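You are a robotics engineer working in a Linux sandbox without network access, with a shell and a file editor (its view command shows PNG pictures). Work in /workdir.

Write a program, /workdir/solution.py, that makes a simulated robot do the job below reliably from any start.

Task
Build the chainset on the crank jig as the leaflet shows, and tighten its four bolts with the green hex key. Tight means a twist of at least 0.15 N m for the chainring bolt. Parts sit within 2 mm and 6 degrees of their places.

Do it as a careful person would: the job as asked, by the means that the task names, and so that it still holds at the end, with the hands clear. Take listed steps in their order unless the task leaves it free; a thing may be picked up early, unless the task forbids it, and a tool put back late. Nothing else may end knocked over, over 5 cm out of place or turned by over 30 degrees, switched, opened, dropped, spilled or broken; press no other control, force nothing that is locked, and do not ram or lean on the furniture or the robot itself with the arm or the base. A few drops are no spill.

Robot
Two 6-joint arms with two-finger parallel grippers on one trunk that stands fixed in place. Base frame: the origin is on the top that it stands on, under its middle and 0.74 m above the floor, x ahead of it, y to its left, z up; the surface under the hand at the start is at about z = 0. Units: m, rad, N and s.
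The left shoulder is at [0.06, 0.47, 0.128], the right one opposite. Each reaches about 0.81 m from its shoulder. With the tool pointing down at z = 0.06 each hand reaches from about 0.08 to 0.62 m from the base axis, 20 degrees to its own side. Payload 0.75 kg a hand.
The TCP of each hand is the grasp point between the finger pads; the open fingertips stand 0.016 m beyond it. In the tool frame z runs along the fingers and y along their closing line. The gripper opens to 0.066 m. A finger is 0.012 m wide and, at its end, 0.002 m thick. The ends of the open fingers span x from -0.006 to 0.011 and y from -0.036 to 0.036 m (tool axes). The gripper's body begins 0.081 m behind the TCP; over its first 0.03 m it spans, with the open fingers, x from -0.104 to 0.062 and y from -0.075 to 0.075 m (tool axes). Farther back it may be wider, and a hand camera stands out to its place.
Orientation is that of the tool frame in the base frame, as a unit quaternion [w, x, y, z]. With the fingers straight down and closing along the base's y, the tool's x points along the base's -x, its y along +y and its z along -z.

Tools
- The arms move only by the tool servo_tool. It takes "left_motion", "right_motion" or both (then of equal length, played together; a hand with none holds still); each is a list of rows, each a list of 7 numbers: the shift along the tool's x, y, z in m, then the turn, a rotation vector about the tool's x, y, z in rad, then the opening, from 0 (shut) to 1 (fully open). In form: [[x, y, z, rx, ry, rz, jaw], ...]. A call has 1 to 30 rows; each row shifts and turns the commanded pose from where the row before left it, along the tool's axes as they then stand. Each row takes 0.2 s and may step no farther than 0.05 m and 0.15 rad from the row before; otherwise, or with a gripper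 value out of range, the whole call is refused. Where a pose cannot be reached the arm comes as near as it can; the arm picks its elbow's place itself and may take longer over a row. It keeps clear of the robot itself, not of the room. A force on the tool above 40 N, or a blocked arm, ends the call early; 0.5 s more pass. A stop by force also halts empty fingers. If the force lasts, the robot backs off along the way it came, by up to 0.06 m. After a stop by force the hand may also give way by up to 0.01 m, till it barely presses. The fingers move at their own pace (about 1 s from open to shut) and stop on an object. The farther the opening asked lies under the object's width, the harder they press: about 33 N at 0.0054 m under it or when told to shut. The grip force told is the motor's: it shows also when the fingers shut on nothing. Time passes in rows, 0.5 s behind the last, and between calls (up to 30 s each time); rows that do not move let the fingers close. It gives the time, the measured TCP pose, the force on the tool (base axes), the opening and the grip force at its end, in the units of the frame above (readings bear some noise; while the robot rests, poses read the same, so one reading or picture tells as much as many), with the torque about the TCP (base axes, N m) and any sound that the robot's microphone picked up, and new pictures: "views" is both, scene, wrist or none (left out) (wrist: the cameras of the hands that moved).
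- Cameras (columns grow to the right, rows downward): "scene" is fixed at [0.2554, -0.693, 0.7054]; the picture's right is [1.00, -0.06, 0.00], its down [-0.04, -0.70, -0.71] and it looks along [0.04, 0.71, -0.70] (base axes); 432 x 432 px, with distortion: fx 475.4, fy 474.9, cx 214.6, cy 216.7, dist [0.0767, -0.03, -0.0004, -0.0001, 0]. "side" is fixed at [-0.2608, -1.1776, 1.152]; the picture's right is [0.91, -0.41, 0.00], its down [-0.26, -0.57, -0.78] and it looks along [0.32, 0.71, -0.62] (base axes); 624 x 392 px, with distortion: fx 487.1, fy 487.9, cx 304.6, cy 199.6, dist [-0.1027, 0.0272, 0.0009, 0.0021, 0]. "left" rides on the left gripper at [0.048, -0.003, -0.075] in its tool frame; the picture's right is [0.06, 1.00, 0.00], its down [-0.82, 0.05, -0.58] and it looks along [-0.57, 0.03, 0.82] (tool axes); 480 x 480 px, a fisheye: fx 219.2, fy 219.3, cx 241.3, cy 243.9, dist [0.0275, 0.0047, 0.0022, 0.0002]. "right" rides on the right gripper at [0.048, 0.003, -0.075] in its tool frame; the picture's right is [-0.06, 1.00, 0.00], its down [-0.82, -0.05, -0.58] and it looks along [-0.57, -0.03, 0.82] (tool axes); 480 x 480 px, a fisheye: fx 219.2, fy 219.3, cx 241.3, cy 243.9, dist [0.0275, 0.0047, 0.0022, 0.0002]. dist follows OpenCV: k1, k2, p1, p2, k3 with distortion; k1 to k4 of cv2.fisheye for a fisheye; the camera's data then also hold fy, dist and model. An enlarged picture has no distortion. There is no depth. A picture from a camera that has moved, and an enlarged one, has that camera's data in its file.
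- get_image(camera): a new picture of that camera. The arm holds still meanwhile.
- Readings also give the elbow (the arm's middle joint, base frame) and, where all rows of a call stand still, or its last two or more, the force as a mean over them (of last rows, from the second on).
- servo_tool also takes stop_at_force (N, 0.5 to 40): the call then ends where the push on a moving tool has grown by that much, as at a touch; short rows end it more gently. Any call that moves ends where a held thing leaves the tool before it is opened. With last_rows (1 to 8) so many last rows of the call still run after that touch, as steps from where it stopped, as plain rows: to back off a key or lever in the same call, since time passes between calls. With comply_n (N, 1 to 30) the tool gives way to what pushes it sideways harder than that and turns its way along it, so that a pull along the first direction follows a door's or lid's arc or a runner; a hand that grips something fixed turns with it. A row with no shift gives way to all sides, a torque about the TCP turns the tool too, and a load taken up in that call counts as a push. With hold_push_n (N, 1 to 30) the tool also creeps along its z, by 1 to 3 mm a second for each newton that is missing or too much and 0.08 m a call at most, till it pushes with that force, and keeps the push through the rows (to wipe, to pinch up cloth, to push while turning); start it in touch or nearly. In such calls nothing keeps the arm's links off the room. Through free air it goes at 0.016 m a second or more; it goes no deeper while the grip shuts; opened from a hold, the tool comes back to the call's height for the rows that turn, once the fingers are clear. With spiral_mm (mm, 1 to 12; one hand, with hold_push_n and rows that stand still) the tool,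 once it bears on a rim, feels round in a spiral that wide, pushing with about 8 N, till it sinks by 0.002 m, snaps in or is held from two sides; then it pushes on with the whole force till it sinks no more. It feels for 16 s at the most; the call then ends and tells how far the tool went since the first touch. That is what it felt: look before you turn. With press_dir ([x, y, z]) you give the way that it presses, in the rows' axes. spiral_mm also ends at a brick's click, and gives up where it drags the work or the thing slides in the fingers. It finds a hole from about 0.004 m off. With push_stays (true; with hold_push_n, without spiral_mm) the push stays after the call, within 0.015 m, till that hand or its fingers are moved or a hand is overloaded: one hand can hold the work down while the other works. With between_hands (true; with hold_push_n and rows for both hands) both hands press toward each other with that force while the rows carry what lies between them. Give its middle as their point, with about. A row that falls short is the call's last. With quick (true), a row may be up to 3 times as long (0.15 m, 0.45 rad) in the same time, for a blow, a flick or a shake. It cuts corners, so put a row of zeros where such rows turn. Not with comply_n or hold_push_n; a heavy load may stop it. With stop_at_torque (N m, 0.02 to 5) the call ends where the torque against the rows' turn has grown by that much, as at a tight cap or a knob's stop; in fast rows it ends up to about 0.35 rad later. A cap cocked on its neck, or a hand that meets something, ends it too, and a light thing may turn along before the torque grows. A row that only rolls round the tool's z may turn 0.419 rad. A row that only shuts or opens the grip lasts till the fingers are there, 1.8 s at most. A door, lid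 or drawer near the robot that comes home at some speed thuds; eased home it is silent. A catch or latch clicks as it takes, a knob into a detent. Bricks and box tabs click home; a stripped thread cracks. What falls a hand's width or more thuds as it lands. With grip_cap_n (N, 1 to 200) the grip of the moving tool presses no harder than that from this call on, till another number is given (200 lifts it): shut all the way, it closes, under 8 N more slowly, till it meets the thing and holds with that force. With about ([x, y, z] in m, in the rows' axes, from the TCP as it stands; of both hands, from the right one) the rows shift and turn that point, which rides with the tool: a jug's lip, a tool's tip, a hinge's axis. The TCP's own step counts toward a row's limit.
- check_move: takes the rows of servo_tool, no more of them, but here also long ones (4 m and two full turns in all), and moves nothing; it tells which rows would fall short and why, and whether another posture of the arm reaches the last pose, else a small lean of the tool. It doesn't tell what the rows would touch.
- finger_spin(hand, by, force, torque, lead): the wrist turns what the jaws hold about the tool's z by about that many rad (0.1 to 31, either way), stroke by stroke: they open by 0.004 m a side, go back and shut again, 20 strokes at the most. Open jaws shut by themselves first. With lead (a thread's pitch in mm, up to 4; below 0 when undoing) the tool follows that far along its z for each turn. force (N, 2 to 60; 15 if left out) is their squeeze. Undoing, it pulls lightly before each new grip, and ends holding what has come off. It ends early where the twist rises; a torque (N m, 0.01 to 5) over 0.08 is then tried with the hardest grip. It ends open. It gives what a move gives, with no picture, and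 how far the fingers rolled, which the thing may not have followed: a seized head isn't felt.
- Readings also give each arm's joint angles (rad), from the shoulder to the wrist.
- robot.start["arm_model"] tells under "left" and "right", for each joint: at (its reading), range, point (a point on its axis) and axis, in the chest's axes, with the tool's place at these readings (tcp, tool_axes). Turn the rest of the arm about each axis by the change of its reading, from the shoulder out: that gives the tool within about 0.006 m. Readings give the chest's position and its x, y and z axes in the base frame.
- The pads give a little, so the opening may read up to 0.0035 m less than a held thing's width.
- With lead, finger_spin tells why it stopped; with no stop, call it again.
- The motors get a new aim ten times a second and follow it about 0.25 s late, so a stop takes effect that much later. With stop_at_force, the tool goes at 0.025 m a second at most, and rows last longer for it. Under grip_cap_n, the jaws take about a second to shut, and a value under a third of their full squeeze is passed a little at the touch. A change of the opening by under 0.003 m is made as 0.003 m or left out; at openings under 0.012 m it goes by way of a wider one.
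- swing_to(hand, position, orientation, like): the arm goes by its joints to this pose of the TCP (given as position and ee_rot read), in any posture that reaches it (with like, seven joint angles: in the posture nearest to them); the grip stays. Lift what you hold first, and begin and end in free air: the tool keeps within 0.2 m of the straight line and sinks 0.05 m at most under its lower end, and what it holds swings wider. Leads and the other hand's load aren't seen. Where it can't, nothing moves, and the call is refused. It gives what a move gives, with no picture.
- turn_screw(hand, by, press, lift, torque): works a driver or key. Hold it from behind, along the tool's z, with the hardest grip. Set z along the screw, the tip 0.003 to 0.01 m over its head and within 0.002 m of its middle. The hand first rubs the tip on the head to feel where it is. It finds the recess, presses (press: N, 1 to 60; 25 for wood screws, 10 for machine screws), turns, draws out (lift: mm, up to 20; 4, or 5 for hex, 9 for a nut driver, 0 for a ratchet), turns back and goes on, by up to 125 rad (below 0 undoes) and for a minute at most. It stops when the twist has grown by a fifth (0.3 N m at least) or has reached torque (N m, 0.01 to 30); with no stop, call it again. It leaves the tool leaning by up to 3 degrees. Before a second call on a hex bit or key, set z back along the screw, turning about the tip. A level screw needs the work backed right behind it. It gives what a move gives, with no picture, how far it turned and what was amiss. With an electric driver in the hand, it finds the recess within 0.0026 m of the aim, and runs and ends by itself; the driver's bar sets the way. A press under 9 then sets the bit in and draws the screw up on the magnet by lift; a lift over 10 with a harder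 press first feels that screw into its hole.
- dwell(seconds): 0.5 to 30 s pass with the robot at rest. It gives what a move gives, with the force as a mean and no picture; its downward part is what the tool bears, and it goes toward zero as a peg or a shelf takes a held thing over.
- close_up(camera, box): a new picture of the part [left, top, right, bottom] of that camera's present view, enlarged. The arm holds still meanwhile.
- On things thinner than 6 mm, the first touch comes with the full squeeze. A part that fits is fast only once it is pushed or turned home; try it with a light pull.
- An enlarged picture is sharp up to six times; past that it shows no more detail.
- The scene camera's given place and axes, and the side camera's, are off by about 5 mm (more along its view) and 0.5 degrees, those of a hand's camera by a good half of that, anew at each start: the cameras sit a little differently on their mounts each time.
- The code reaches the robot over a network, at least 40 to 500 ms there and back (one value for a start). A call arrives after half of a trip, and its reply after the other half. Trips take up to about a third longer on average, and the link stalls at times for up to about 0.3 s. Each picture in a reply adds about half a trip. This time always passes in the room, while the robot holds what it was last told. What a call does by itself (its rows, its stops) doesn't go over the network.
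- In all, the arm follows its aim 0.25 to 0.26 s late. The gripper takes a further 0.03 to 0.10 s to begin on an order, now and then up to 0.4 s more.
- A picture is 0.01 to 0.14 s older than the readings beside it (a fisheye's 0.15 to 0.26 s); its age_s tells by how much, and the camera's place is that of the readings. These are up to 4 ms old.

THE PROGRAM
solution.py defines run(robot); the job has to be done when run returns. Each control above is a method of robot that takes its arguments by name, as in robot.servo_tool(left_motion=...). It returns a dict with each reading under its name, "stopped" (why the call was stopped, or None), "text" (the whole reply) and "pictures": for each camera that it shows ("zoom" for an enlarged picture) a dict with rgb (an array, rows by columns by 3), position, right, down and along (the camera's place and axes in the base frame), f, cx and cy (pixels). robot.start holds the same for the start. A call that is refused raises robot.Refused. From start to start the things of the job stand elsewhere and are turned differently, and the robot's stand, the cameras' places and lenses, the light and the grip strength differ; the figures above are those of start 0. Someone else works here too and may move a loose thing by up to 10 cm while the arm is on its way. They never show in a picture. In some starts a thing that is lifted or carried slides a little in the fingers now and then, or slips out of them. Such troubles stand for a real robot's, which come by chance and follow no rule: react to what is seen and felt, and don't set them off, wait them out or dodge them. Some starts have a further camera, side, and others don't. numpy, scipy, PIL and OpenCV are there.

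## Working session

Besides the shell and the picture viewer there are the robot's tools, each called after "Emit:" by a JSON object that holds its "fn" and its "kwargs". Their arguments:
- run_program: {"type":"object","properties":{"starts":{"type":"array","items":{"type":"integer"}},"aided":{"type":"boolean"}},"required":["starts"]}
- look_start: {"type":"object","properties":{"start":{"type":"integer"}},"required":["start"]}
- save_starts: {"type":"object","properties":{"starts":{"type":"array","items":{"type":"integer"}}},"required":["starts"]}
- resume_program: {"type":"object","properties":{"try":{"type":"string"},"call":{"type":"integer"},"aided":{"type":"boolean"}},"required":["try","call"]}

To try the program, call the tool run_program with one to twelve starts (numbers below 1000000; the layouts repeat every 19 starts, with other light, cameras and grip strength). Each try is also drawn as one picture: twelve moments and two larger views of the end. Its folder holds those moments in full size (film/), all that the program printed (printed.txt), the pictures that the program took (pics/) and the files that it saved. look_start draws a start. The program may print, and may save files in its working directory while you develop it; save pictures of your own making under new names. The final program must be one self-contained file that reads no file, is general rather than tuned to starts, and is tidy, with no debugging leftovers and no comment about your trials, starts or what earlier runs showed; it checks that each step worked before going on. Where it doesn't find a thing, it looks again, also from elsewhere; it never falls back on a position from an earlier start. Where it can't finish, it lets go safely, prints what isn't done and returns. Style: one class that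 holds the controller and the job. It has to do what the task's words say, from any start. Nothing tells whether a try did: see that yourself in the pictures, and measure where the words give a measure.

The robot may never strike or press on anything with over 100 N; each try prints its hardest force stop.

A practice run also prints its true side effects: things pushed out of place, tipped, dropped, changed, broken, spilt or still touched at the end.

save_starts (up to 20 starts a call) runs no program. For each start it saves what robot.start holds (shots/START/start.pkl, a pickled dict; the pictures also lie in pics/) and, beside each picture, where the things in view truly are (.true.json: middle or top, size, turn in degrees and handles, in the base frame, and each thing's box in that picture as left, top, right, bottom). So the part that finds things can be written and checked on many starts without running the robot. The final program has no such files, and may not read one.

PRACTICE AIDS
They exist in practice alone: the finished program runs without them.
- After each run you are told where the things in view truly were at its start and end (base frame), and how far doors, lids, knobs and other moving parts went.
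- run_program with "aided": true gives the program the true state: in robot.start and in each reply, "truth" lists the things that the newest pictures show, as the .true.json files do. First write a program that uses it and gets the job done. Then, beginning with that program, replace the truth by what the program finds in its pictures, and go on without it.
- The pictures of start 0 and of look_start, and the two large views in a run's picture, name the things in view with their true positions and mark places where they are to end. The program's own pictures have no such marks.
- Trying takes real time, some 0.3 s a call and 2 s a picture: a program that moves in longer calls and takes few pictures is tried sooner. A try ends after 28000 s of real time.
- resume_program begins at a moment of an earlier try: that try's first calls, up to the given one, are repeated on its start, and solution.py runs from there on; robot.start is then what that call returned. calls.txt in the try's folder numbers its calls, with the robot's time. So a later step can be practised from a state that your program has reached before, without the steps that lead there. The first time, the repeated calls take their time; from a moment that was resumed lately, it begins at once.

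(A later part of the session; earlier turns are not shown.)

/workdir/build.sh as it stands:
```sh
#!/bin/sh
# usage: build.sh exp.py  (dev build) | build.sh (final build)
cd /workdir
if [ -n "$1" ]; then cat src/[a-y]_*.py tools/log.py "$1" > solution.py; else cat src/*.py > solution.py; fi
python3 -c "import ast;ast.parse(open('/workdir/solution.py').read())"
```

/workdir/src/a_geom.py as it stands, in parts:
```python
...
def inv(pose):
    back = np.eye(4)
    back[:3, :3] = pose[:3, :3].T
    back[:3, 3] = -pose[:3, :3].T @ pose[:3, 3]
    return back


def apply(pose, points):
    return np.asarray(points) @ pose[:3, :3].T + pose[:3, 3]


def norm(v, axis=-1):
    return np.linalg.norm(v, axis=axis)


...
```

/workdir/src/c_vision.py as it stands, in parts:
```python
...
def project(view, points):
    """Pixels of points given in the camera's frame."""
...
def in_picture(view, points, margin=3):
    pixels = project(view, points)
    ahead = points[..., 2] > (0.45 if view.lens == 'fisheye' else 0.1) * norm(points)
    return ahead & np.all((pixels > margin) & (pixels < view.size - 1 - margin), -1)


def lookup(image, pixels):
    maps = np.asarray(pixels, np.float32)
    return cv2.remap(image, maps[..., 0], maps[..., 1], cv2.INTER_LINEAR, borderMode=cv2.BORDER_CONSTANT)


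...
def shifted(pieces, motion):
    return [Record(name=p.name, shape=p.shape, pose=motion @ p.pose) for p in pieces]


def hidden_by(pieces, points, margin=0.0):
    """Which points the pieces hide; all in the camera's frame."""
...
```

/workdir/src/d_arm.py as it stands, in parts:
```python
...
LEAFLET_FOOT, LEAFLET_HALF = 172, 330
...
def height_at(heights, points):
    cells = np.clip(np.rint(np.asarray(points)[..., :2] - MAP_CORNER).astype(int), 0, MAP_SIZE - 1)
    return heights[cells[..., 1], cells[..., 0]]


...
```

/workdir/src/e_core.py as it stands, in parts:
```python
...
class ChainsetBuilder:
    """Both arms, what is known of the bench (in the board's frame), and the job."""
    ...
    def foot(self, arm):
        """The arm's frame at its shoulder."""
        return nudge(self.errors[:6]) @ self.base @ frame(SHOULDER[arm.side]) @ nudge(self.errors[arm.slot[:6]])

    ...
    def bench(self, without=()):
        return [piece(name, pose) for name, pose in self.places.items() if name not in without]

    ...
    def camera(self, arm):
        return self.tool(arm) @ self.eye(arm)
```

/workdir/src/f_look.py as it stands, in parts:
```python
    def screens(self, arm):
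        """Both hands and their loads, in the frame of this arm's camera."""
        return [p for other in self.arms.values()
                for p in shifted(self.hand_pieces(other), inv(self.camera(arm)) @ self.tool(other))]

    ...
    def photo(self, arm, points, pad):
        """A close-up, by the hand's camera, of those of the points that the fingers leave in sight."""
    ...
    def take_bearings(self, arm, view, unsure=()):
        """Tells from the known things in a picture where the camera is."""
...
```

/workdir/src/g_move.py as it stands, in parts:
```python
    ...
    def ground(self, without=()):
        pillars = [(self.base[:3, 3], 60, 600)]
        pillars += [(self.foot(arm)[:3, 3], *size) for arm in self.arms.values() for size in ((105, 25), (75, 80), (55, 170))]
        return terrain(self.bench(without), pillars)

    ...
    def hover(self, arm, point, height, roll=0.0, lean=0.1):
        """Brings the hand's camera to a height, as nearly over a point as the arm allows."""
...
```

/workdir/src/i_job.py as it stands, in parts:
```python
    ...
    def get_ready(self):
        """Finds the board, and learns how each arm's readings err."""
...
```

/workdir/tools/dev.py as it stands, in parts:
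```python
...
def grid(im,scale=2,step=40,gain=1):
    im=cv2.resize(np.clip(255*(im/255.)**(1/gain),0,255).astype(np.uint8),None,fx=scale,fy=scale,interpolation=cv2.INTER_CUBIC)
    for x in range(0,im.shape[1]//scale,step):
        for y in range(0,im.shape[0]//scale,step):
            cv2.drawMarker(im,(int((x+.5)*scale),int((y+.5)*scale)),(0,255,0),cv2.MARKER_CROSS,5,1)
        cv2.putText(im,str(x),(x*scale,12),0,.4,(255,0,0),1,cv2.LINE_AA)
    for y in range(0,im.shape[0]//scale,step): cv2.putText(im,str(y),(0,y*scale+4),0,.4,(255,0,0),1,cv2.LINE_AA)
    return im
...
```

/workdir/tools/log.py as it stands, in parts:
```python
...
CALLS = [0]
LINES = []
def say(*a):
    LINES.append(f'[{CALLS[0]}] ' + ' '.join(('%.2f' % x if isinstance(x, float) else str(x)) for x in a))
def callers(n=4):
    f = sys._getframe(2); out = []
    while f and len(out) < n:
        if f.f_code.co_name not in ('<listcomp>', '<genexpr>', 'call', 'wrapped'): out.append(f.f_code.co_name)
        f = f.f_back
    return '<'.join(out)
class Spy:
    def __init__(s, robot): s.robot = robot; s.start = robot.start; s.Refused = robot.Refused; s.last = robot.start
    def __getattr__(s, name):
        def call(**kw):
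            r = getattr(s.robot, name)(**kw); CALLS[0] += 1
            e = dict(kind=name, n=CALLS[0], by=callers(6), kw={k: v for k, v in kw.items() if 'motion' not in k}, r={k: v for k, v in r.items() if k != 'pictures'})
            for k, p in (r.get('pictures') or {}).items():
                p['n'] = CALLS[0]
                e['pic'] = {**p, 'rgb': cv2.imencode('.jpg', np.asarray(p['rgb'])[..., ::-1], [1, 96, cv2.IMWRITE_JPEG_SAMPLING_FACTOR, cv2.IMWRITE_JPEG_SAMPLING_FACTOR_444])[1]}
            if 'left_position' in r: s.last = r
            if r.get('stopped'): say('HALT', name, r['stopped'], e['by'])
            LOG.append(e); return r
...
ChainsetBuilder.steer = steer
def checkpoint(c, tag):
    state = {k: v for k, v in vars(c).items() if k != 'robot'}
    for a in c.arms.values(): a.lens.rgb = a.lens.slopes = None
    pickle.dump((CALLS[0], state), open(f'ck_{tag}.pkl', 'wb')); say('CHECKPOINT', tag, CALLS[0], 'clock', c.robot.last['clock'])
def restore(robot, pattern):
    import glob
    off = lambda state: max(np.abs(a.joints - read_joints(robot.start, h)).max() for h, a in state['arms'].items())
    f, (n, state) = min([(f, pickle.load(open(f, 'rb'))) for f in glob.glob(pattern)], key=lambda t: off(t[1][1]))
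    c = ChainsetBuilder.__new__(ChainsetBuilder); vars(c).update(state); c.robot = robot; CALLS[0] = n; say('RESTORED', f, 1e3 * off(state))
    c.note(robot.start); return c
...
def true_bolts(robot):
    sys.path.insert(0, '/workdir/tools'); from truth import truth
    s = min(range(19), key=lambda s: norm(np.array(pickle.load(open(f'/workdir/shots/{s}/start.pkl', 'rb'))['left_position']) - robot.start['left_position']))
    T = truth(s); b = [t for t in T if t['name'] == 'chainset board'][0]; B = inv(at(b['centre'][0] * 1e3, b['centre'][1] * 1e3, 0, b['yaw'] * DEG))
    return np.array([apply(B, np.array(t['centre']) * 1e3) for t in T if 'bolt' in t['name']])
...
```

View /workdir/runs/020_start0/leaf.png

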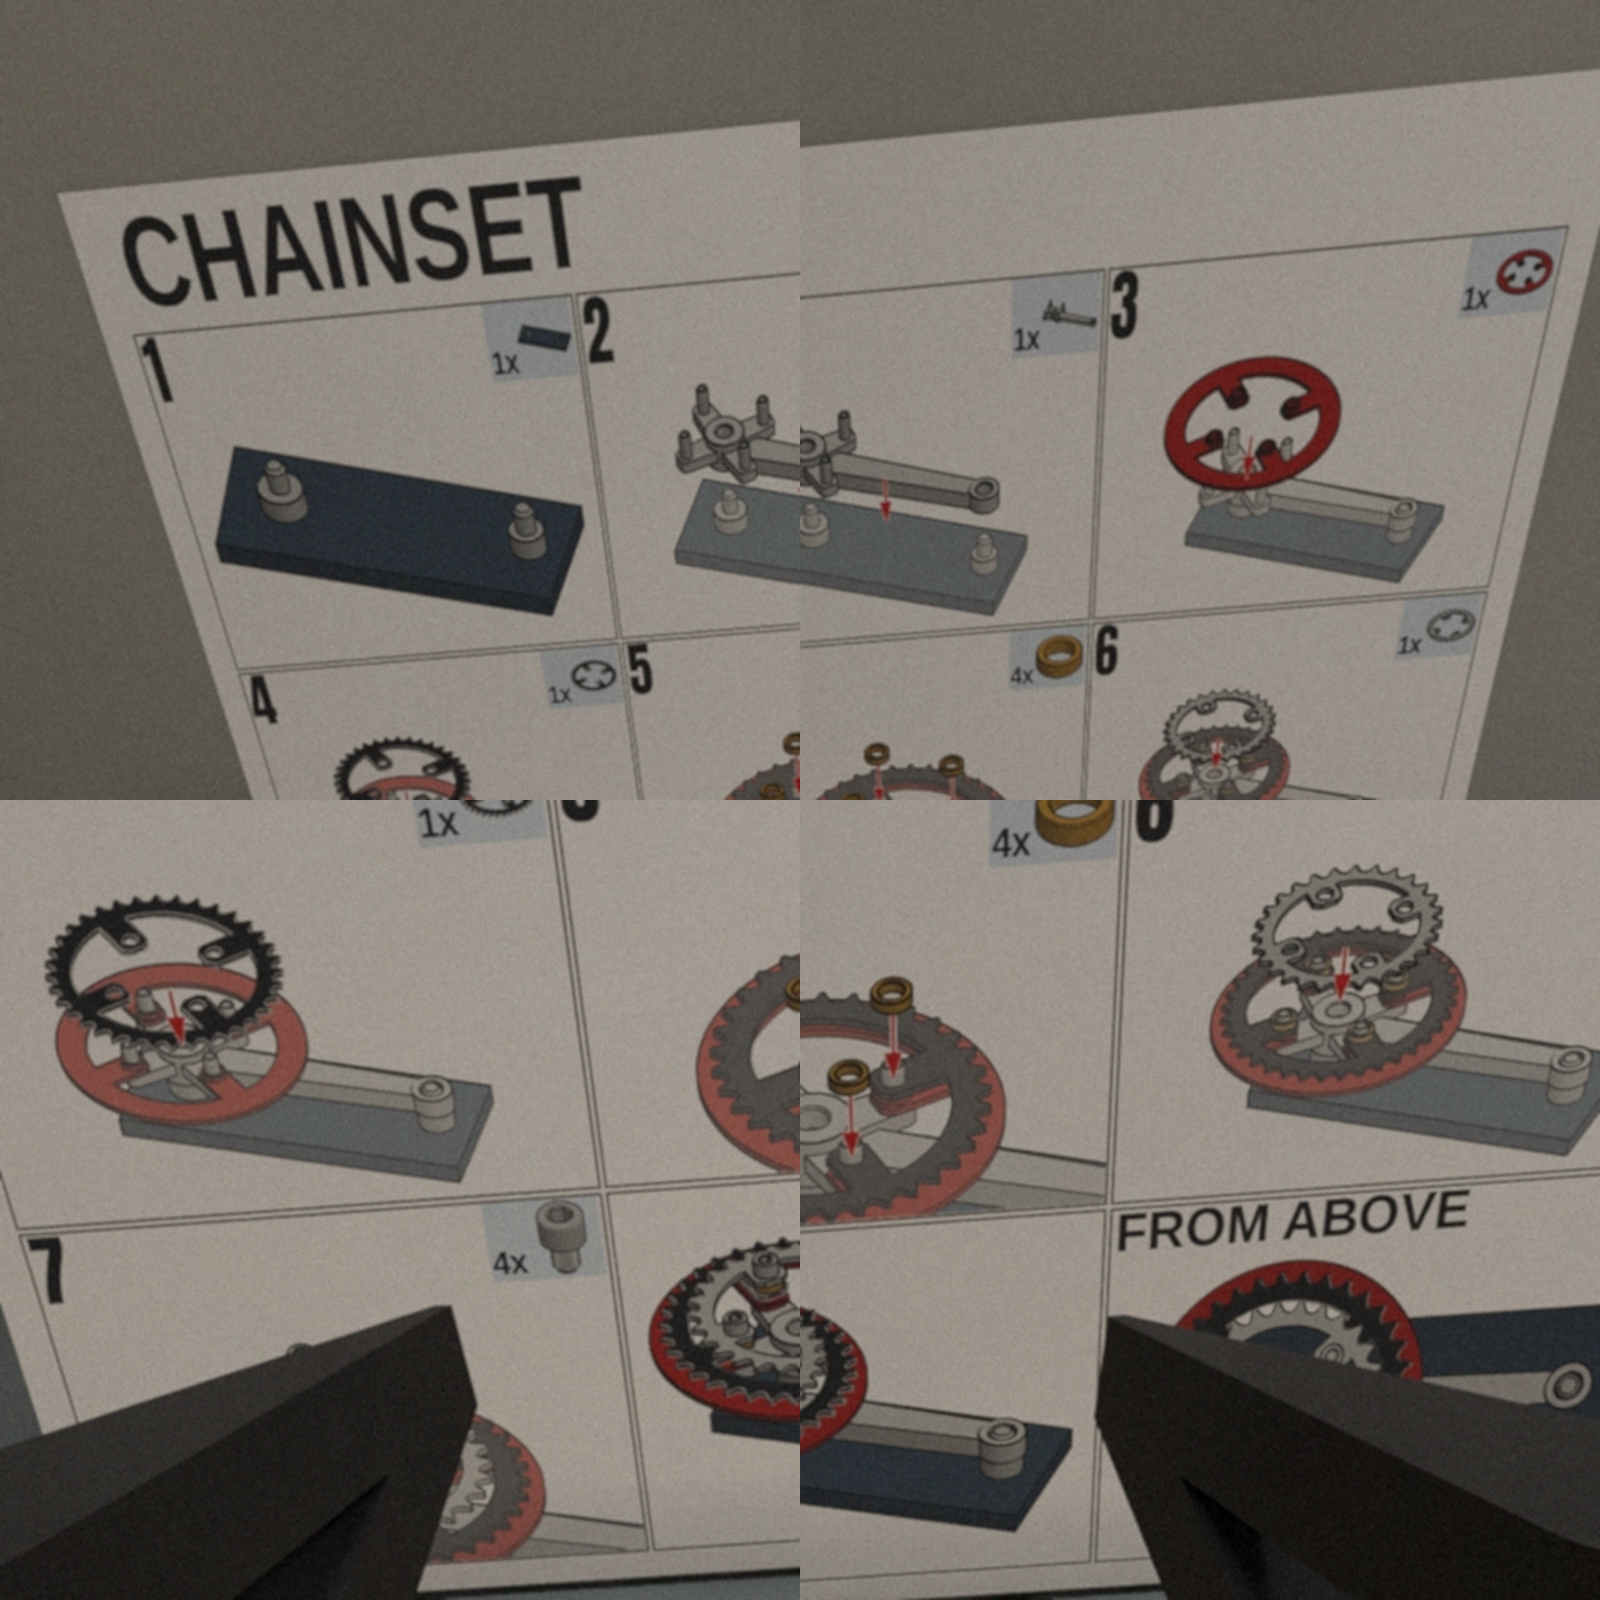

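```bash
cd /workdir && python3 - <<'E'
p='src/c_vision.py'; s=open(p).read()
s=s.rstrip('\n')+'''


def specks(view, seen, heights, shown):
    """Small things that stand out from the surface that they lie on, as (score, row, column), the clearest first.

    `seen` is a level grid of points on the bench's surfaces (in the camera's frame), of which `shown` are in sight.
    """
    colours = np.log(lookup(cv2.GaussianBlur(view.rgb.astype(np.float32), (0, 0), 1), project(view, seen)) + 12)
    scores = np.zeros(heights.shape, np.float32)
    for level in np.unique(heights[shown]):
        own = cv2.erode((shown & (heights == level)).astype(np.float32), np.ones((3, 3)), iterations=2)
        if own.sum() < 150:
            continue

        def around(values, weights, width):
            blurred = cv2.GaussianBlur(np.dstack([values, np.ones_like(own)]) * weights[..., None], (0, 0), width)
            return blurred[..., :-1] / (blurred[..., -1:] + 1e-5)

        odd = np.zeros_like(own)
        for _ in range(2):
            change = colours - around(colours, own * (1.02 - odd) ** 2, 7)
            light = change.mean(2)
            odd = (norm(change - light[..., None]) / 0.06) ** 2 + np.where(light > 0, light / 0.15, light / 0.6) ** 2
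            odd = own * odd / (1 + odd)
        scores += own * (odd - around(odd, own, 10)[..., 0])
    scores = cv2.GaussianBlur(scores, (0, 0), 2.5)
    tops = np.argwhere((scores == cv2.dilate(scores, np.ones((15, 15)))) & (scores > 0.08))
    return sorted(((scores[row, col], row, col) for row, col in tops), reverse=True)


'''
open(p,'w').write(s)
p='tools/log.py'; s=open(p).read()
s=s.replace("""            for k, p in (r.get('pictures') or {}).items():
""","""            for k, p in (r.get('pictures') or {}).items():
                if OWNER: e['state'] = state_of(OWNER[0], ('robot', 'sightings'))
""")
s=s.replace("LINES = []\n","""LINES = []
OWNER = []
def state_of(c, skip):
    state = {k: v for k, v in vars(c).items() if k not in skip}; keep = [(a.lens.rgb, a.lens.slopes) for a in c.arms.values()]
    for a in c.arms.values(): a.lens.rgb = a.lens.slopes = None
    out = pickle.dumps((CALLS[0], state))
    for a, k in zip(c.arms.values(), keep): a.lens.rgb, a.lens.slopes = k
    return out
_note = ChainsetBuilder.note
def note(self, r): OWNER[:] = [self]; return _note(self, r)
ChainsetBuilder.note = note
""")
a=s.index("def checkpoint("); b=s.index("def restore(")
s=s[:a]+"""def checkpoint(c, tag):
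    open(f'ck_{tag}.pkl', 'wb').write(state_of(c, ('robot',))); say('CHECKPOINT', tag, CALLS[0], 'clock', c.robot.last['clock'])
"""+s[b:]
open(p,'w').write(s)
E
cat > exp.py <<'E'
def in_sight(c,arm,view,points):
    cam=c.camera(arm); seen=apply(inv(cam),points)
    shown=in_picture(view,seen)&(points[...,2]<90)&(points[...,1]<LEAFLET_FOOT)
    shown[shown]=~hidden_by(c.screens(arm)+shifted(c.bench(),inv(cam)),seen[shown],1.5)
    return seen,shown
def surface(heights,xs,ys):
    flat=np.dstack(np.meshgrid(xs,ys)); return np.dstack([flat,height_at(heights,flat)])
def body(robot):
    c=ChainsetBuilder(robot); c.tb=true_bolts(robot); say(c.tb)
    c.get_ready()
    heights=c.ground()[0]; cells=surface(heights,np.arange(-450,520,8),np.arange(-330,170,8))
    unseen=np.exp(-.5*norm((cells[...,:2]-(150,-70))/(330,230))**2)*(cells[...,2]<20)
    for k in range(7):
        row,col=np.unravel_index(cv2.GaussianBlur(unseen,(0,0),9,borderType=cv2.BORDER_CONSTANT).argmax(),unseen.shape); spot=cells[row,col]
        arm=min(c.arms.values(),key=lambda a:norm(c.foot(a)[:2,3]-spot[:2])); arm.jaw=66
        c.hover(arm,spot,280,(0,1,-1)[k%3]); c.what=('wide',spot); v=c.photo(arm,spot,220); c.take_bearings(arm,v)
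        unseen*=np.where(in_sight(c,arm,v,cells)[1],.05,1-.5*(norm(cells-spot)<90))
        ticks=np.arange(-260,260,1.5); grid=surface(heights,spot[0]+ticks,spot[1]+ticks); seen,shown=in_sight(c,arm,v,grid)
        cam=c.camera(arm)[:3,3]; out=[]
        vis=in_sight(c,arm,v,c.tb)[1]
        for sc,r,cc in specks(v,seen,grid[...,2],shown)[:4]:
            p=grid[r,cc]; p=p+(cam-p)*6.5/(cam-p)[2]; d=norm(c.tb-p).min(); out.append('%.2f%s'%(sc,'*%d'%norm(c.tb-p).argmin() if d<13 else ''))
            c.what=('zoom',p); c.photo(arm,p,22)
        say('VIEW',arm.side,spot,cam,'vis',np.flatnonzero(vis),out,'unseen',unseen.sum())
E
./build.sh exp.py
```

```text
(no output)
```

Emit:
{"fn": "run_program", "kwargs": {"starts": [20,21,23,24,26,29,32,35]}}

```text
start 20: the program ran to its end; ended at 131 s after 68 calls; force stops 0; side effects: none; picture: runs/021_start20/film.png
truly, at the start (base frame, m): crank arm middle [0.453, 0.006, 0.037], turned -87.0 degrees; chain guard middle [0.411, 0.265, 0.028], turned -87.0 degrees; big chainring middle [0.439, -0.224, 0.026], turned -87.0 degrees; small chainring middle [0.247, 0.217, 0.026], turned -87.0 degrees; chainring spacer middle [0.3, -0.201, 0.023], turned -87.0 degrees; chainring spacer middle [0.302, -0.237, 0.023], turned -87.0 degrees; chainring spacer middle [0.304, -0.273, 0.023], turned -87.0 degrees; chainring spacer middle [0.305, -0.309, 0.023], turned -87.0 degrees; chainring bolt middle [0.23, 0.125, 0.018], turned -72.0 degrees; chainring bolt middle [0.375, -0.018, 0.018], turned -64.0 degrees; chainring bolt middle [0.214, -0.334, 0.018], turned -1.0 degrees; chainring bolt middle [0.202, -0.133, 0.018], turned -47.0 degrees; hex key middle [0.359, -0.348, 0.064], turned 3.0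 degrees; crank jig middle [0.28, -0.046, 0.032], turned -87.0 degrees; chainset board middle [0.353, -0.003, 0.024], turned -87.0 degrees; chainset leaflet middle [0.631, 0.006, 0.133], turned -88.0 degrees
truly, at the end (base frame, m): crank arm middle [0.453, 0.006, 0.037], turned -87.0 degrees; chain guard middle [0.411, 0.265, 0.028], turned -87.0 degrees; big chainring middle [0.439, -0.224, 0.026], turned -87.0 degrees; small chainring middle [0.247, 0.217, 0.026], turned -87.0 degrees; chainring spacer middle [0.3, -0.201, 0.023], turned -87.0 degrees; chainring spacer middle [0.302, -0.237, 0.023], turned -87.0 degrees; chainring spacer middle [0.304, -0.273, 0.023], turned -87.0 degrees; chainring spacer middle [0.305, -0.309, 0.023], turned -87.0 degrees; chainring bolt middle [0.23, 0.125, 0.018], turned -72.0 degrees; chainring bolt middle [0.375, -0.018, 0.018], turned -64.0 degrees; chainring bolt middle [0.214, -0.334, 0.018], turned -1.0 degrees; chainring bolt middle [0.202, -0.133, 0.018], turned -47.0 degrees; hex key middle [0.359, -0.348, 0.064], turned 3.0 degrees; chainset board middle [0.353, -0.003, 0.024], turned -87.0 degrees; chainset leaflet middle [0.631, 0.006, 0.133], turned -88.0 degrees; crank jig middle [0.28, -0.046, 0.032], turned -87.0 degrees
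real 160

start 21: the program ran to its end; ended at 158 s after 65 calls; force stops 0; side effects: none; picture: runs/021_start21/film.png
truly, at the start (base frame, m): crank arm middle [0.414, -0.035, 0.037], turned -96.0 degrees; chain guard middle [0.409, 0.228, 0.028], turned -96.0 degrees; big chainring middle [0.367, -0.261, 0.026], turned -96.0 degrees; small chainring middle [0.24, 0.204, 0.026], turned -96.0 degrees; chainring spacer middle [0.234, -0.218, 0.023], turned -96.0 degrees; chainring spacer middle [0.23, -0.253, 0.023], turned -96.0 degrees; chainring spacer middle [0.227, -0.289, 0.023], turned -96.0 degrees; chainring spacer middle [0.223, -0.325, 0.023], turned -96.0 degrees; chainring bolt middle [0.107, -0.266, 0.006], turned 172.0 degrees; chainring bolt middle [0.338, -0.147, 0.018], turned 64.0 degrees; chainring bolt middle [0.164, -0.349, 0.018], turned 155.0 degrees; chainring bolt middle [0.122, -0.158, 0.006], turned -151.0 degrees; hex key middle [0.271, -0.372, 0.064], turned -6.0 degrees; chainset board middle [0.314, -0.029, 0.024], turned -96.0 degrees; crank jig middle [0.236, -0.062, 0.032], turned -96.0 degrees; chainset leaflet middle [0.593, -0.057, 0.133], turned -96.0 degrees
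truly, at the end (base frame, m): crank arm middle [0.414, -0.035, 0.037], turned -96.0 degrees; chain guard middle [0.409, 0.228, 0.028], turned -96.0 degrees; big chainring middle [0.367, -0.261, 0.026], turned -96.0 degrees; small chainring middle [0.24, 0.204, 0.026], turned -96.0 degrees; chainring spacer middle [0.234, -0.218, 0.023], turned -96.0 degrees; chainring spacer middle [0.23, -0.253, 0.023], turned -96.0 degrees; chainring spacer middle [0.227, -0.289, 0.023], turned -96.0 degrees; chainring spacer middle [0.223, -0.325, 0.023], turned -96.0 degrees; chainring bolt middle [0.107, -0.266, 0.006], turned 172.0 degrees; chainring bolt middle [0.338, -0.147, 0.018], turned 64.0 degrees; chainring bolt middle [0.164, -0.349, 0.018], turned 155.0 degrees; chainring bolt middle [0.122, -0.158, 0.006], turned -151.0 degrees; hex key middle [0.271, -0.372, 0.064], turned -6.0 degrees; chainset leaflet middle [0.593, -0.057, 0.133], turned -96.0 degrees; chainset board middle [0.314, -0.029, 0.024], turned -96.0 degrees; scrap tray middle [0.335, -0.745, 0.013], turned -96.0 degrees
real 173

start 23: the program ran to its end; ended at 139 s after 68 calls; force stops 0; side effects: none; picture: runs/021_start23/film.png
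truly, at the start (base frame, m): crank arm middle [0.454, -0.022, 0.037], turned -95.0 degrees; chain guard middle [0.445, 0.241, 0.028], turned -95.0 degrees; big chainring middle [0.411, -0.248, 0.026], turned -95.0 degrees; small chainring middle [0.276, 0.214, 0.026], turned -95.0 degrees; chainring spacer middle [0.276, -0.207, 0.023], turned -95.0 degrees; chainring spacer middle [0.274, -0.243, 0.023], turned -95.0 degrees; chainring spacer middle [0.271, -0.279, 0.023], turned -95.0 degrees; chainring spacer middle [0.268, -0.315, 0.023], turned -95.0 degrees; chainring bolt middle [0.183, -0.237, 0.018], turned 174.0 degrees; chainring bolt middle [0.276, -0.401, 0.007], turned -52.0 degrees; chainring bolt middle [0.234, -0.325, 0.018], turned 87.0 degrees; chainring bolt middle [0.323, -0.402, 0.007], turned 63.0 degrees; hex key middle [0.316, -0.361, 0.064], turned -5.0 degrees; crank jig middle [0.276, -0.052, 0.032], turned -95.0 degrees; chainset board middle [0.354, -0.018, 0.024], turned -95.0 degrees; chainset leaflet middle [0.636, -0.034, 0.133], turned -93.0 degrees
truly, at the end (base frame, m): crank arm middle [0.454, -0.022, 0.037], turned -95.0 degrees; chain guard middle [0.445, 0.241, 0.028], turned -95.0 degrees; big chainring middle [0.411, -0.248, 0.026], turned -95.0 degrees; small chainring middle [0.276, 0.214, 0.026], turned -95.0 degrees; chainring spacer middle [0.276, -0.207, 0.023], turned -95.0 degrees; chainring spacer middle [0.274, -0.243, 0.023], turned -95.0 degrees; chainring spacer middle [0.271, -0.279, 0.023], turned -95.0 degrees; chainring spacer middle [0.268, -0.315, 0.023], turned -95.0 degrees; chainring bolt middle [0.183, -0.237, 0.018], turned 174.0 degrees; chainring bolt middle [0.276, -0.401, 0.007], turned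 -52.0 degrees; chainring bolt middle [0.234, -0.325, 0.018], turned 87.0 degrees; chainring bolt middle [0.323, -0.402, 0.007], turned 63.0 degrees; crank jig middle [0.276, -0.052, 0.032], turned -95.0 degrees; chainset board middle [0.354, -0.018, 0.024], turned -95.0 degrees; hex key middle [0.316, -0.361, 0.064], turned -5.0 degrees
real 168

start 24: the program ran to its end; ended at 128 s after 68 calls; force stops 0; side effects: none; picture: runs/021_start24/film.png
truly, at the start (base frame, m): crank arm middle [0.418, 0.04, 0.037], turned -95.0 degrees; chain guard middle [0.41, 0.303, 0.028], turned -95.0 degrees; big chainring middle [0.374, -0.186, 0.026], turned -95.0 degrees; small chainring middle [0.241, 0.277, 0.026], turned -95.0 degrees; chainring spacer middle [0.24, -0.145, 0.023], turned -95.0 degrees; chainring spacer middle [0.237, -0.181, 0.023], turned -95.0 degrees; chainring spacer middle [0.234, -0.217, 0.023], turned -95.0 degrees; chainring spacer middle [0.231, -0.252, 0.023], turned -95.0 degrees; chainring bolt middle [0.252, 0.153, 0.018], turned 175.0 degrees; chainring bolt middle [0.279, -0.199, 0.018], turned 22.0 degrees; chainring bolt middle [0.152, -0.266, 0.018], turned 56.0 degrees; chainring bolt middle [0.261, -0.255, 0.018], turned -36.0 degrees; hex key middle [0.279, -0.299, 0.064], turned -5.0 degrees; chainset board middle [0.318, 0.044, 0.024], turned -95.0 degrees; crank jig middle [0.24, 0.011, 0.032], turned -95.0 degrees; chainset leaflet middle [0.599, 0.016, 0.133], turned -95.0 degrees
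truly, at the end (base frame, m): crank arm middle [0.418, 0.04, 0.037], turned -95.0 degrees; chain guard middle [0.41, 0.303, 0.028], turned -95.0 degrees; big chainring middle [0.374, -0.186, 0.026], turned -95.0 degrees; small chainring middle [0.241, 0.277, 0.026], turned -95.0 degrees; chainring spacer middle [0.24, -0.145, 0.023], turned -95.0 degrees; chainring spacer middle [0.237, -0.181, 0.023], turned -95.0 degrees; chainring spacer middle [0.234, -0.217, 0.023], turned -95.0 degrees; chainring spacer middle [0.231, -0.252, 0.023], turned -95.0 degrees; chainring bolt middle [0.252, 0.153, 0.018], turned 175.0 degrees; chainring bolt middle [0.279, -0.199, 0.018], turned 22.0 degrees; chainring bolt middle [0.152, -0.266, 0.018], turned 56.0 degrees; chainring bolt middle [0.261, -0.255, 0.018], turned -36.0 degrees; hex key middle [0.279, -0.299, 0.064], turned -5.0 degrees; crank jig middle [0.24, 0.011, 0.032], turned -95.0 degrees; chainset board middle [0.318, 0.044, 0.024], turned -95.0 degrees; scrap tray middle [0.348, -0.671, 0.013], turned -95.0 degrees
real 160

start 26: the program ran to its end; ended at 139 s after 67 calls; force stops 0; side effects: none; picture: runs/021_start26/film.png
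truly, at the start (base frame, m): crank arm middle [0.48, -0.009, 0.037], turned -96.0 degrees; chain guard middle [0.479, 0.254, 0.028], turned -96.0 degrees; big chainring middle [0.429, -0.234, 0.026], turned -96.0 degrees; small chainring middle [0.31, 0.233, 0.026], turned -96.0 degrees; chainring spacer middle [0.296, -0.188, 0.023], turned -96.0 degrees; chainring spacer middle [0.292, -0.224, 0.023], turned -96.0 degrees; chainring spacer middle [0.288, -0.26, 0.023], turned -96.0 degrees; chainring spacer middle [0.284, -0.296, 0.023], turned -96.0 degrees; chainring bolt middle [0.388, -0.097, 0.018], turned -151.0 degrees; chainring bolt middle [0.212, -0.09, 0.018], turned 95.0 degrees; chainring bolt middle [0.314, -0.379, 0.006], turned -171.0 degrees; chainring bolt middle [0.372, -0.013, 0.018], turned -161.0 degrees; hex key middle [0.331, -0.343, 0.064], turned -6.0 degrees; crank jig middle [0.301, -0.033, 0.032], turned -96.0 degrees; chainset board middle [0.38, -0.002, 0.024], turned -96.0 degrees; chainset leaflet middle [0.66, -0.036, 0.133], turned -96.0 degrees
truly, at the end (base frame, m): crank arm middle [0.48, -0.009, 0.037], turned -96.0 degrees; chain guard middle [0.479, 0.254, 0.028], turned -96.0 degrees; big chainring middle [0.429, -0.234, 0.026], turned -96.0 degrees; small chainring middle [0.31, 0.233, 0.026], turned -96.0 degrees; chainring spacer middle [0.296, -0.188, 0.023], turned -96.0 degrees; chainring spacer middle [0.292, -0.224, 0.023], turned -96.0 degrees; chainring spacer middle [0.288, -0.26, 0.023], turned -96.0 degrees; chainring spacer middle [0.284, -0.296, 0.023], turned -96.0 degrees; chainring bolt middle [0.388, -0.097, 0.018], turned -151.0 degrees; chainring bolt middle [0.212, -0.09, 0.018], turned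 95.0 degrees; chainring bolt middle [0.314, -0.379, 0.006], turned -171.0 degrees; chainring bolt middle [0.372, -0.013, 0.018], turned -161.0 degrees; hex key middle [0.331, -0.343, 0.064], turned -6.0 degrees; crank jig middle [0.301, -0.033, 0.032], turned -96.0 degrees; chainset board middle [0.38, -0.002, 0.024], turned -96.0 degrees; scrap tray middle [0.389, -0.717, 0.013], turned -96.0 degrees
real 165

start 29: the program ran to its end; ended at 128 s after 69 calls; force stops 0; side effects: none; picture: runs/021_start29/film.png
truly, at the start (base frame, m): crank arm middle [0.401, 0.035, 0.037], turned -93.0 degrees; chain guard middle [0.386, 0.298, 0.028], turned -93.0 degrees; big chainring middle [0.364, -0.192, 0.026], turned -93.0 degrees; small chainring middle [0.218, 0.267, 0.026], turned -93.0 degrees; chainring spacer middle [0.228, -0.154, 0.023], turned -93.0 degrees; chainring spacer middle [0.226, -0.19, 0.023], turned -93.0 degrees; chainring spacer middle [0.224, -0.226, 0.023], turned -93.0 degrees; chainring spacer middle [0.222, -0.262, 0.023], turned -93.0 degrees; chainring bolt middle [0.114, -0.337, 0.007], turned 72.0 degrees; chainring bolt middle [0.043, -0.32, 0.006], turned -129.0 degrees; chainring bolt middle [0.297, -0.085, 0.018], turned 102.0 degrees; chainring bolt middle [0.298, -0.048, 0.018], turned 131.0 degrees; hex key middle [0.272, -0.307, 0.064], turned -3.0 degrees; chainset board middle [0.301, 0.037, 0.024], turned -93.0 degrees; crank jig middle [0.224, 0.001, 0.032], turned -93.0 degrees; chainset leaflet middle [0.58, -0.017, 0.133], turned -94.0 degrees
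truly, at the end (base frame, m): crank arm middle [0.401, 0.035, 0.037], turned -93.0 degrees; chain guard middle [0.386, 0.298, 0.028], turned -93.0 degrees; big chainring middle [0.364, -0.192, 0.026], turned -93.0 degrees; small chainring middle [0.218, 0.267, 0.026], turned -93.0 degrees; chainring spacer middle [0.228, -0.154, 0.023], turned -93.0 degrees; chainring spacer middle [0.226, -0.19, 0.023], turned -93.0 degrees; chainring spacer middle [0.224, -0.226, 0.023], turned -93.0 degrees; chainring spacer middle [0.222, -0.262, 0.023], turned -93.0 degrees; chainring bolt middle [0.114, -0.337, 0.007], turned 72.0 degrees; chainring bolt middle [0.043, -0.32, 0.006], turned -129.0 degrees; chainring bolt middle [0.297, -0.085, 0.018], turned 102.0 degrees; chainring bolt middle [0.298, -0.048, 0.018], turned 131.0 degrees; hex key middle [0.272, -0.307, 0.064], turned -3.0 degrees; chainset leaflet middle [0.58, -0.017, 0.133], turned -94.0 degrees; chainset board middle [0.301, 0.037, 0.024], turned -93.0 degrees; crank jig middle [0.224, 0.001, 0.032], turned -93.0 degrees
real 164

start 32: the program ran to its end; ended at 80 s after 33 calls; force stops 0; side effects: none; picture: runs/021_start32/film.png
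truly, at the start (base frame, m): crank arm middle [0.427, 0.008, 0.037], turned -93.0 degrees; chain guard middle [0.41, 0.27, 0.028], turned -93.0 degrees; big chainring middle [0.391, -0.22, 0.026], turned -93.0 degrees; small chainring middle [0.242, 0.238, 0.026], turned -93.0 degrees; chainring spacer middle [0.255, -0.183, 0.023], turned -93.0 degrees; chainring spacer middle [0.254, -0.219, 0.023], turned -93.0 degrees; chainring spacer middle [0.252, -0.255, 0.023], turned -93.0 degrees; chainring spacer middle [0.25, -0.291, 0.023], turned -93.0 degrees; chainring bolt middle [0.157, -0.27, 0.018], turned -13.0 degrees; chainring bolt middle [0.327, 0.078, 0.018], turned 18.0 degrees; chainring bolt middle [0.178, -0.008, 0.018], turned -17.0 degrees; chainring bolt middle [0.29, -0.228, 0.018], turned -19.0 degrees; crank jig middle [0.25, -0.027, 0.032], turned -93.0 degrees; chainset board middle [0.327, 0.009, 0.024], turned -93.0 degrees; hex key middle [0.3, -0.335, 0.064], turned -3.0 degrees; chainset leaflet middle [0.611, -0.051, 0.133], turned -93.0 degrees
truly, at the end (base frame, m): crank arm middle [0.427, 0.008, 0.037], turned -93.0 degrees; chain guard middle [0.41, 0.27, 0.028], turned -93.0 degrees; big chainring middle [0.391, -0.22, 0.026], turned -93.0 degrees; small chainring middle [0.242, 0.238, 0.026], turned -93.0 degrees; chainring spacer middle [0.255, -0.183, 0.023], turned -93.0 degrees; chainring spacer middle [0.254, -0.219, 0.023], turned -93.0 degrees; chainring spacer middle [0.252, -0.255, 0.023], turned -93.0 degrees; chainring spacer middle [0.25, -0.291, 0.023], turned -93.0 degrees; chainring bolt middle [0.157, -0.27, 0.018], turned -13.0 degrees; chainring bolt middle [0.327, 0.078, 0.018], turned 18.0 degrees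; chainring bolt middle [0.178, -0.008, 0.018], turned -17.0 degrees; chainring bolt middle [0.29, -0.228, 0.018], turned -19.0 degrees; hex key middle [0.3, -0.335, 0.064], turned -3.0 degrees; scrap tray middle [0.382, -0.705, 0.013], turned -93.0 degrees; crank jig middle [0.25, -0.027, 0.032], turned -93.0 degrees
Traceback (most recent call last):
  File "solution.py", line 1046, in travel
    path = self.line(arm, start, poses[0], 15) + [self.within_reach(arm, pose) for pose in poses[1:]]
           ~~~~~~~~~^^^^^^^^^^^^^^^^^^^^^^^^^^
  File "solution.py", line 1024, in line
    return [self.within_reach(arm, start @ nudge(step * (k + 1) / count)) for k in range(count)]
            ~~~~~~~~~~~~~~~~~^^^^^^^^^^^^^^^^^^^^^^^^^^^^^^^^^^^^^^^^^^^^
  File "solution.py", line 1019, in within_reach
    raise RuntimeError(f'the {arm.side} arm cannot reach a pose on its way')
RuntimeError: the left arm cannot reach a pose on its way
real 109

start 35: the program ran to its end; ended at 130 s after 66 calls; force stops 0; side effects: none; picture: runs/021_start35/film.png
truly, at the start (base frame, m): crank arm middle [0.445, 0.009, 0.037], turned -92.0 degrees; chain guard middle [0.425, 0.271, 0.028], turned -92.0 degrees; big chainring middle [0.411, -0.219, 0.026], turned -92.0 degrees; small chainring middle [0.257, 0.237, 0.026], turned -92.0 degrees; chainring spacer middle [0.275, -0.184, 0.023], turned -92.0 degrees; chainring spacer middle [0.274, -0.22, 0.023], turned -92.0 degrees; chainring spacer middle [0.273, -0.256, 0.023], turned -92.0 degrees; chainring spacer middle [0.271, -0.292, 0.023], turned -92.0 degrees; chainring bolt middle [0.118, -0.147, 0.006], turned 165.0 degrees; chainring bolt middle [0.335, 0.034, 0.018], turned 95.0 degrees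; chainring bolt middle [0.309, -0.374, 0.009], turned 120.0 degrees; chainring bolt middle [0.224, -0.328, 0.018], turned 136.0 degrees; hex key middle [0.322, -0.336, 0.064], turned -2.0 degrees; crank jig middle [0.268, -0.028, 0.032], turned -92.0 degrees; chainset board middle [0.345, 0.009, 0.024], turned -92.0 degrees; chainset leaflet middle [0.625, 0.021, 0.133], turned -94.0 degrees
truly, at the end (base frame, m): crank arm middle [0.445, 0.009, 0.037], turned -92.0 degrees; chain guard middle [0.425, 0.271, 0.028], turned -92.0 degrees; big chainring middle [0.411, -0.219, 0.026], turned -92.0 degrees; small chainring middle [0.257, 0.237, 0.026], turned -92.0 degrees; chainring spacer middle [0.275, -0.184, 0.023], turned -92.0 degrees; chainring spacer middle [0.274, -0.22, 0.023], turned -92.0 degrees; chainring spacer middle [0.273, -0.256, 0.023], turned -92.0 degrees; chainring spacer middle [0.271, -0.292, 0.023], turned -92.0 degrees; chainring bolt middle [0.118, -0.147, 0.006], turned 165.0 degrees; chainring bolt middle [0.335, 0.034, 0.018], turned 95.0 degrees; chainring bolt middle [0.309, -0.374, 0.009], turned 120.0 degrees; chainring bolt middle [0.224, -0.328, 0.018], turned 136.0 degrees; hex key middle [0.322, -0.336, 0.064], turned -2.0 degrees; chainset leaflet middle [0.625, 0.021, 0.133], turned -94.0 degrees; chainset board middle [0.345, 0.009, 0.024], turned -92.0 degrees; crank jig middle [0.268, -0.028, 0.032], turned -92.0 degrees
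real 163
```

```bash
cd /workdir && for d in runs/021_*; do echo $d; grep VIEW $d/trace.txt | sed 's/\.[0-9][0-9] / /g; s/  */ /g' | cut -c6-150; done
```

```text
runs/021_start20
VIEW right [ 254. -122. 23.8] [ 249 -120 280.71] vis [1 2 3] ['0.41', '0.29', '0.28', '0.26'] unseen 1537.39
VIEW left [ -98. -170. 0.] [ -98.3 -170 278.51] vis [0] ['0.61', '0.51', '0.45', '0.28'] unseen 599.76
VIEW right [310. 94. 12.] [309.1 97 282.37] vis [1 2 3] ['0.26*2', '0.17', '0.16', '0.15*3'] unseen 309.91
VIEW left [-218. -2. 12.] [-216 -0 277.86] vis [0] ['0.55', '0.19', '0.18', '0.18'] unseen 163.40
VIEW right [ 86. -58. 25.5] [ 83 -63 278.51] vis [0 1] ['0.59', '0.55', '0.42', '0.23'] unseen 100.92
VIEW right [366. -58. 12.] [365 -53 282.8 ] vis [1 2 3] ['0.37', '0.37*2', '0.32', '0.31'] unseen 73.09
VIEW left [-82. 134. 12.] [-123 31 278.35] vis [0] ['0.25', '0.23', '0.11', '0.11'] unseen 48.11
runs/021_start21
VIEW right [ 206. -162. 0.] [ 203 -160 283.57] vis [0 1 2 3] ['0.57', '0.34', '0.26', '0.26'] unseen 1165.16
VIEW right [94. 70. 12.] [ 90 69 281.16] vis [0 2 3] ['0.60', '0.36', '0.33', '0.29'] unseen 653.82
VIEW right [454. 22. 0.] [456 22 284.23] vis [1] ['0.56', '0.42', '0.41', '0.38'] unseen 375.27
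VIEW right [ 14. -258. 600.] [ 13 -194 281.23] vis [0] ['0.18', '0.17', '0.15', '0.15'] unseen 267.03
VIEW right [ 62. -258. 0.] [ 149.6 -253 284.29] vis [] ['0.50', '0.46', '0.43', '0.42'] unseen 187.54
VIEW left [-66. 134. 12.] [-108 29 282.72] vis [0 2 3] ['0.60', '0.16', '0.16', '0.16'] unseen 123.24
VIEW left [-354. 46. 12.] [-352 44 284.4 ] vis [0 2 3] ['0.27', '0.18', '0.16', '0.15'] unseen 79.46
runs/021_start23
VIEW right [ 222. -154. 12.] [ 223 -154 278.91] vis [0 1 2 3] ['0.60*2', '0.44*0', '0.39*1', '0.36*3'] unseen 1253.27
VIEW left [ -66. -242. 0.] [ -65 -242 279.61] vis [] ['0.48', '0.45', '0.42', '0.35'] unseen 537.64
VIEW right [390. 54. 0.] [387 52 279.29] vis [1 3] ['0.36', '0.36', '0.35', '0.34*1'] unseen 286.32
VIEW left [-306. 70. 12.] [-306 69 279.07] vis [] ['0.18', '0.15', '0.12', '0.12'] unseen 157.20
VIEW right [-18. 134. 12.] [ 76 -0 276.81] vis [] ['0.14', '0.13', '0.12', '0.12'] unseen 101.69
VIEW left [-66. 142. 12.] [-121 11 276.92] vis [0] ['0.29', '0.29', '0.28', '0.28'] unseen 73.80
VIEW right [ 54. -202. 0.] [ 55.9 -203 278.06] vis [0] ['0.41', '0.40', '0.36', '0.35'] unseen 52.25
runs/021_start24
VIEW right [ 254. -130. 23.8] [ 254 -128 280.47] vis [0 1 2 3] ['0.57*1', '0.56*3', '0.51*2', '0.24'] unseen 1123.33
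VIEW right [142. 94. 12.] [138.7 95 279.85] vis [0 1 2 3] ['0.59*1', '0.52*3', '0.49*2', '0.36*0'] unseen 642.57
VIEW left [ -18. -258. 0.] [ -77.6 -264 281.51] vis [] ['0.50', '0.46', '0.43', '0.39'] unseen 315.32
VIEW right [398. 38. 0.] [397.9 41 280.33] vis [1 2] ['0.56*1', '0.46*3', '0.45', '0.44*2'] unseen 165.85
VIEW left [-338. 38. 27.] [-340 40 281.97] vis [] ['0.15', '0.15', '0.14', '0.13'] unseen 83.08
VIEW left [ 30. 126. 12.] [-10 81.7 281.55] vis [0 1 3] ['0.54*1', '0.53*0', '0.19', '0.16'] unseen 46.13
VIEW left [ -66. -266. 0.] [ -94 -264 280.34] vis [1 2 3] ['0.37', '0.32', '0.28', '0.27'] unseen 26.85
runs/021_start26
VIEW right [ 238. -146. 12.] [ 241 -145 279.48] vis [1 2 3] ['0.59', '0.53', '0.39', '0.35*2'] unseen 1303.44
VIEW left [ -42. -234. 0.] [ -43.5 -235 280.05] vis [0] ['0.53', '0.44', '0.41', '0.34'] unseen 544.18
VIEW right [374. 54. 0.] [372.8 56.8 281.04] vis [0 2] ['0.42', '0.38', '0.35', '0.35'] unseen 273.68
VIEW left [-314. 62. 12.] [-310 70.2 281.17] vis [] ['0.16', '0.15', '0.14', '0.13'] unseen 138.34
VIEW left [-42. 134. 12.] [-74 26 279.06] vis [0] ['0.61', '0.60', '0.26', '0.15'] unseen 99.61
VIEW right [222. 94. 12.] [219 94 280.32] vis [0 3] ['0.60', '0.54', '0.16', '0.15'] unseen 66.71
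VIEW left [ -18. -234. 0.] [ -19 -236 281.68] vis [1 2 3] ['0.48', '0.45', '0.45', '0.38'] unseen 33.46
runs/021_start29
VIEW right [ 254. -122. 23.8] [ 254 -121 280.67] vis [0 1 2 3] ['0.51', '0.47', '0.44', '0.43'] unseen 1191.50
VIEW left [ -58. -234. 0.] [ -55 -237 280.2 ] vis [0 1 2 3] ['0.50', '0.39', '0.30', '0.24'] unseen 610.92
VIEW right [150. 110. 12.] [152 113 279.72] vis [1] ['0.62', '0.59', '0.18', '0.17'] unseen 270.42
VIEW left [-338. -2. 12.] [-335 -5.9 280.71] vis [] ['0.24', '0.22', '0.22', '0.18'] unseen 170.00
VIEW right [ 422. -298. 0.] [ 421 -292 273.69] vis [3] ['0.45', '0.42', '0.41', '0.37'] unseen 111.10
VIEW right [358. 30. 12.] [360. 34 284.94] vis [0 1] ['0.62', '0.33', '0.29', '0.28'] unseen 57.97
VIEW left [-98. 110. 35.3] [-117 83 278.6 ] vis [2 3] ['0.54', '0.54', '0.17', '0.14'] unseen 37.74
runs/021_start32
VIEW right [ 222. -154. 12.] [ 220 -154 280.54] vis [0 1 2 3] ['0.61*3', '0.44*2', '0.39*0', '0.28'] unseen 1154.88
VIEW right [110. 78. 12.] [110 77 279.32] vis [0 1 3] ['0.58*3', '0.51*1', '0.30', '0.28'] unseen 637.61
runs/021_start35
VIEW right [ 238. -138. 12.] [ 237 -137 282.07] vis [0 2 3] ['0.61', '0.28', '0.28', '0.27'] unseen 1334.82
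VIEW left [ -66. -210. 0.] [ -66 -212 282.84] vis [0 3] ['0.46', '0.39', '0.36', '0.35'] unseen 520.09
VIEW right [382. 46. 0.] [381 47 282.92] vis [2] ['0.59', '0.53*2', '0.26', '0.26'] unseen 268.51
VIEW left [-290. 78. 12.] [-290 74 282.55] vis [0 3] ['0.14', '0.13', '0.12', '0.12'] unseen 144.44
VIEW left [-26. 134. 12.] [-66 28 283.22] vis [0 3] ['0.62', '0.23', '0.17', '0.13'] unseen 95.83
VIEW right [ 70. -162. 0.] [ 69 -162 281.06] vis [0 1 2 3] ['0.37', '0.29', '0.27', '0.26'] unseen 48.67
VIEW right [214. 102. 12.] [212 101 280.89] vis [0 1 3] ['0.58', '0.22', '0.22', '0.20'] unseen 34.83
```

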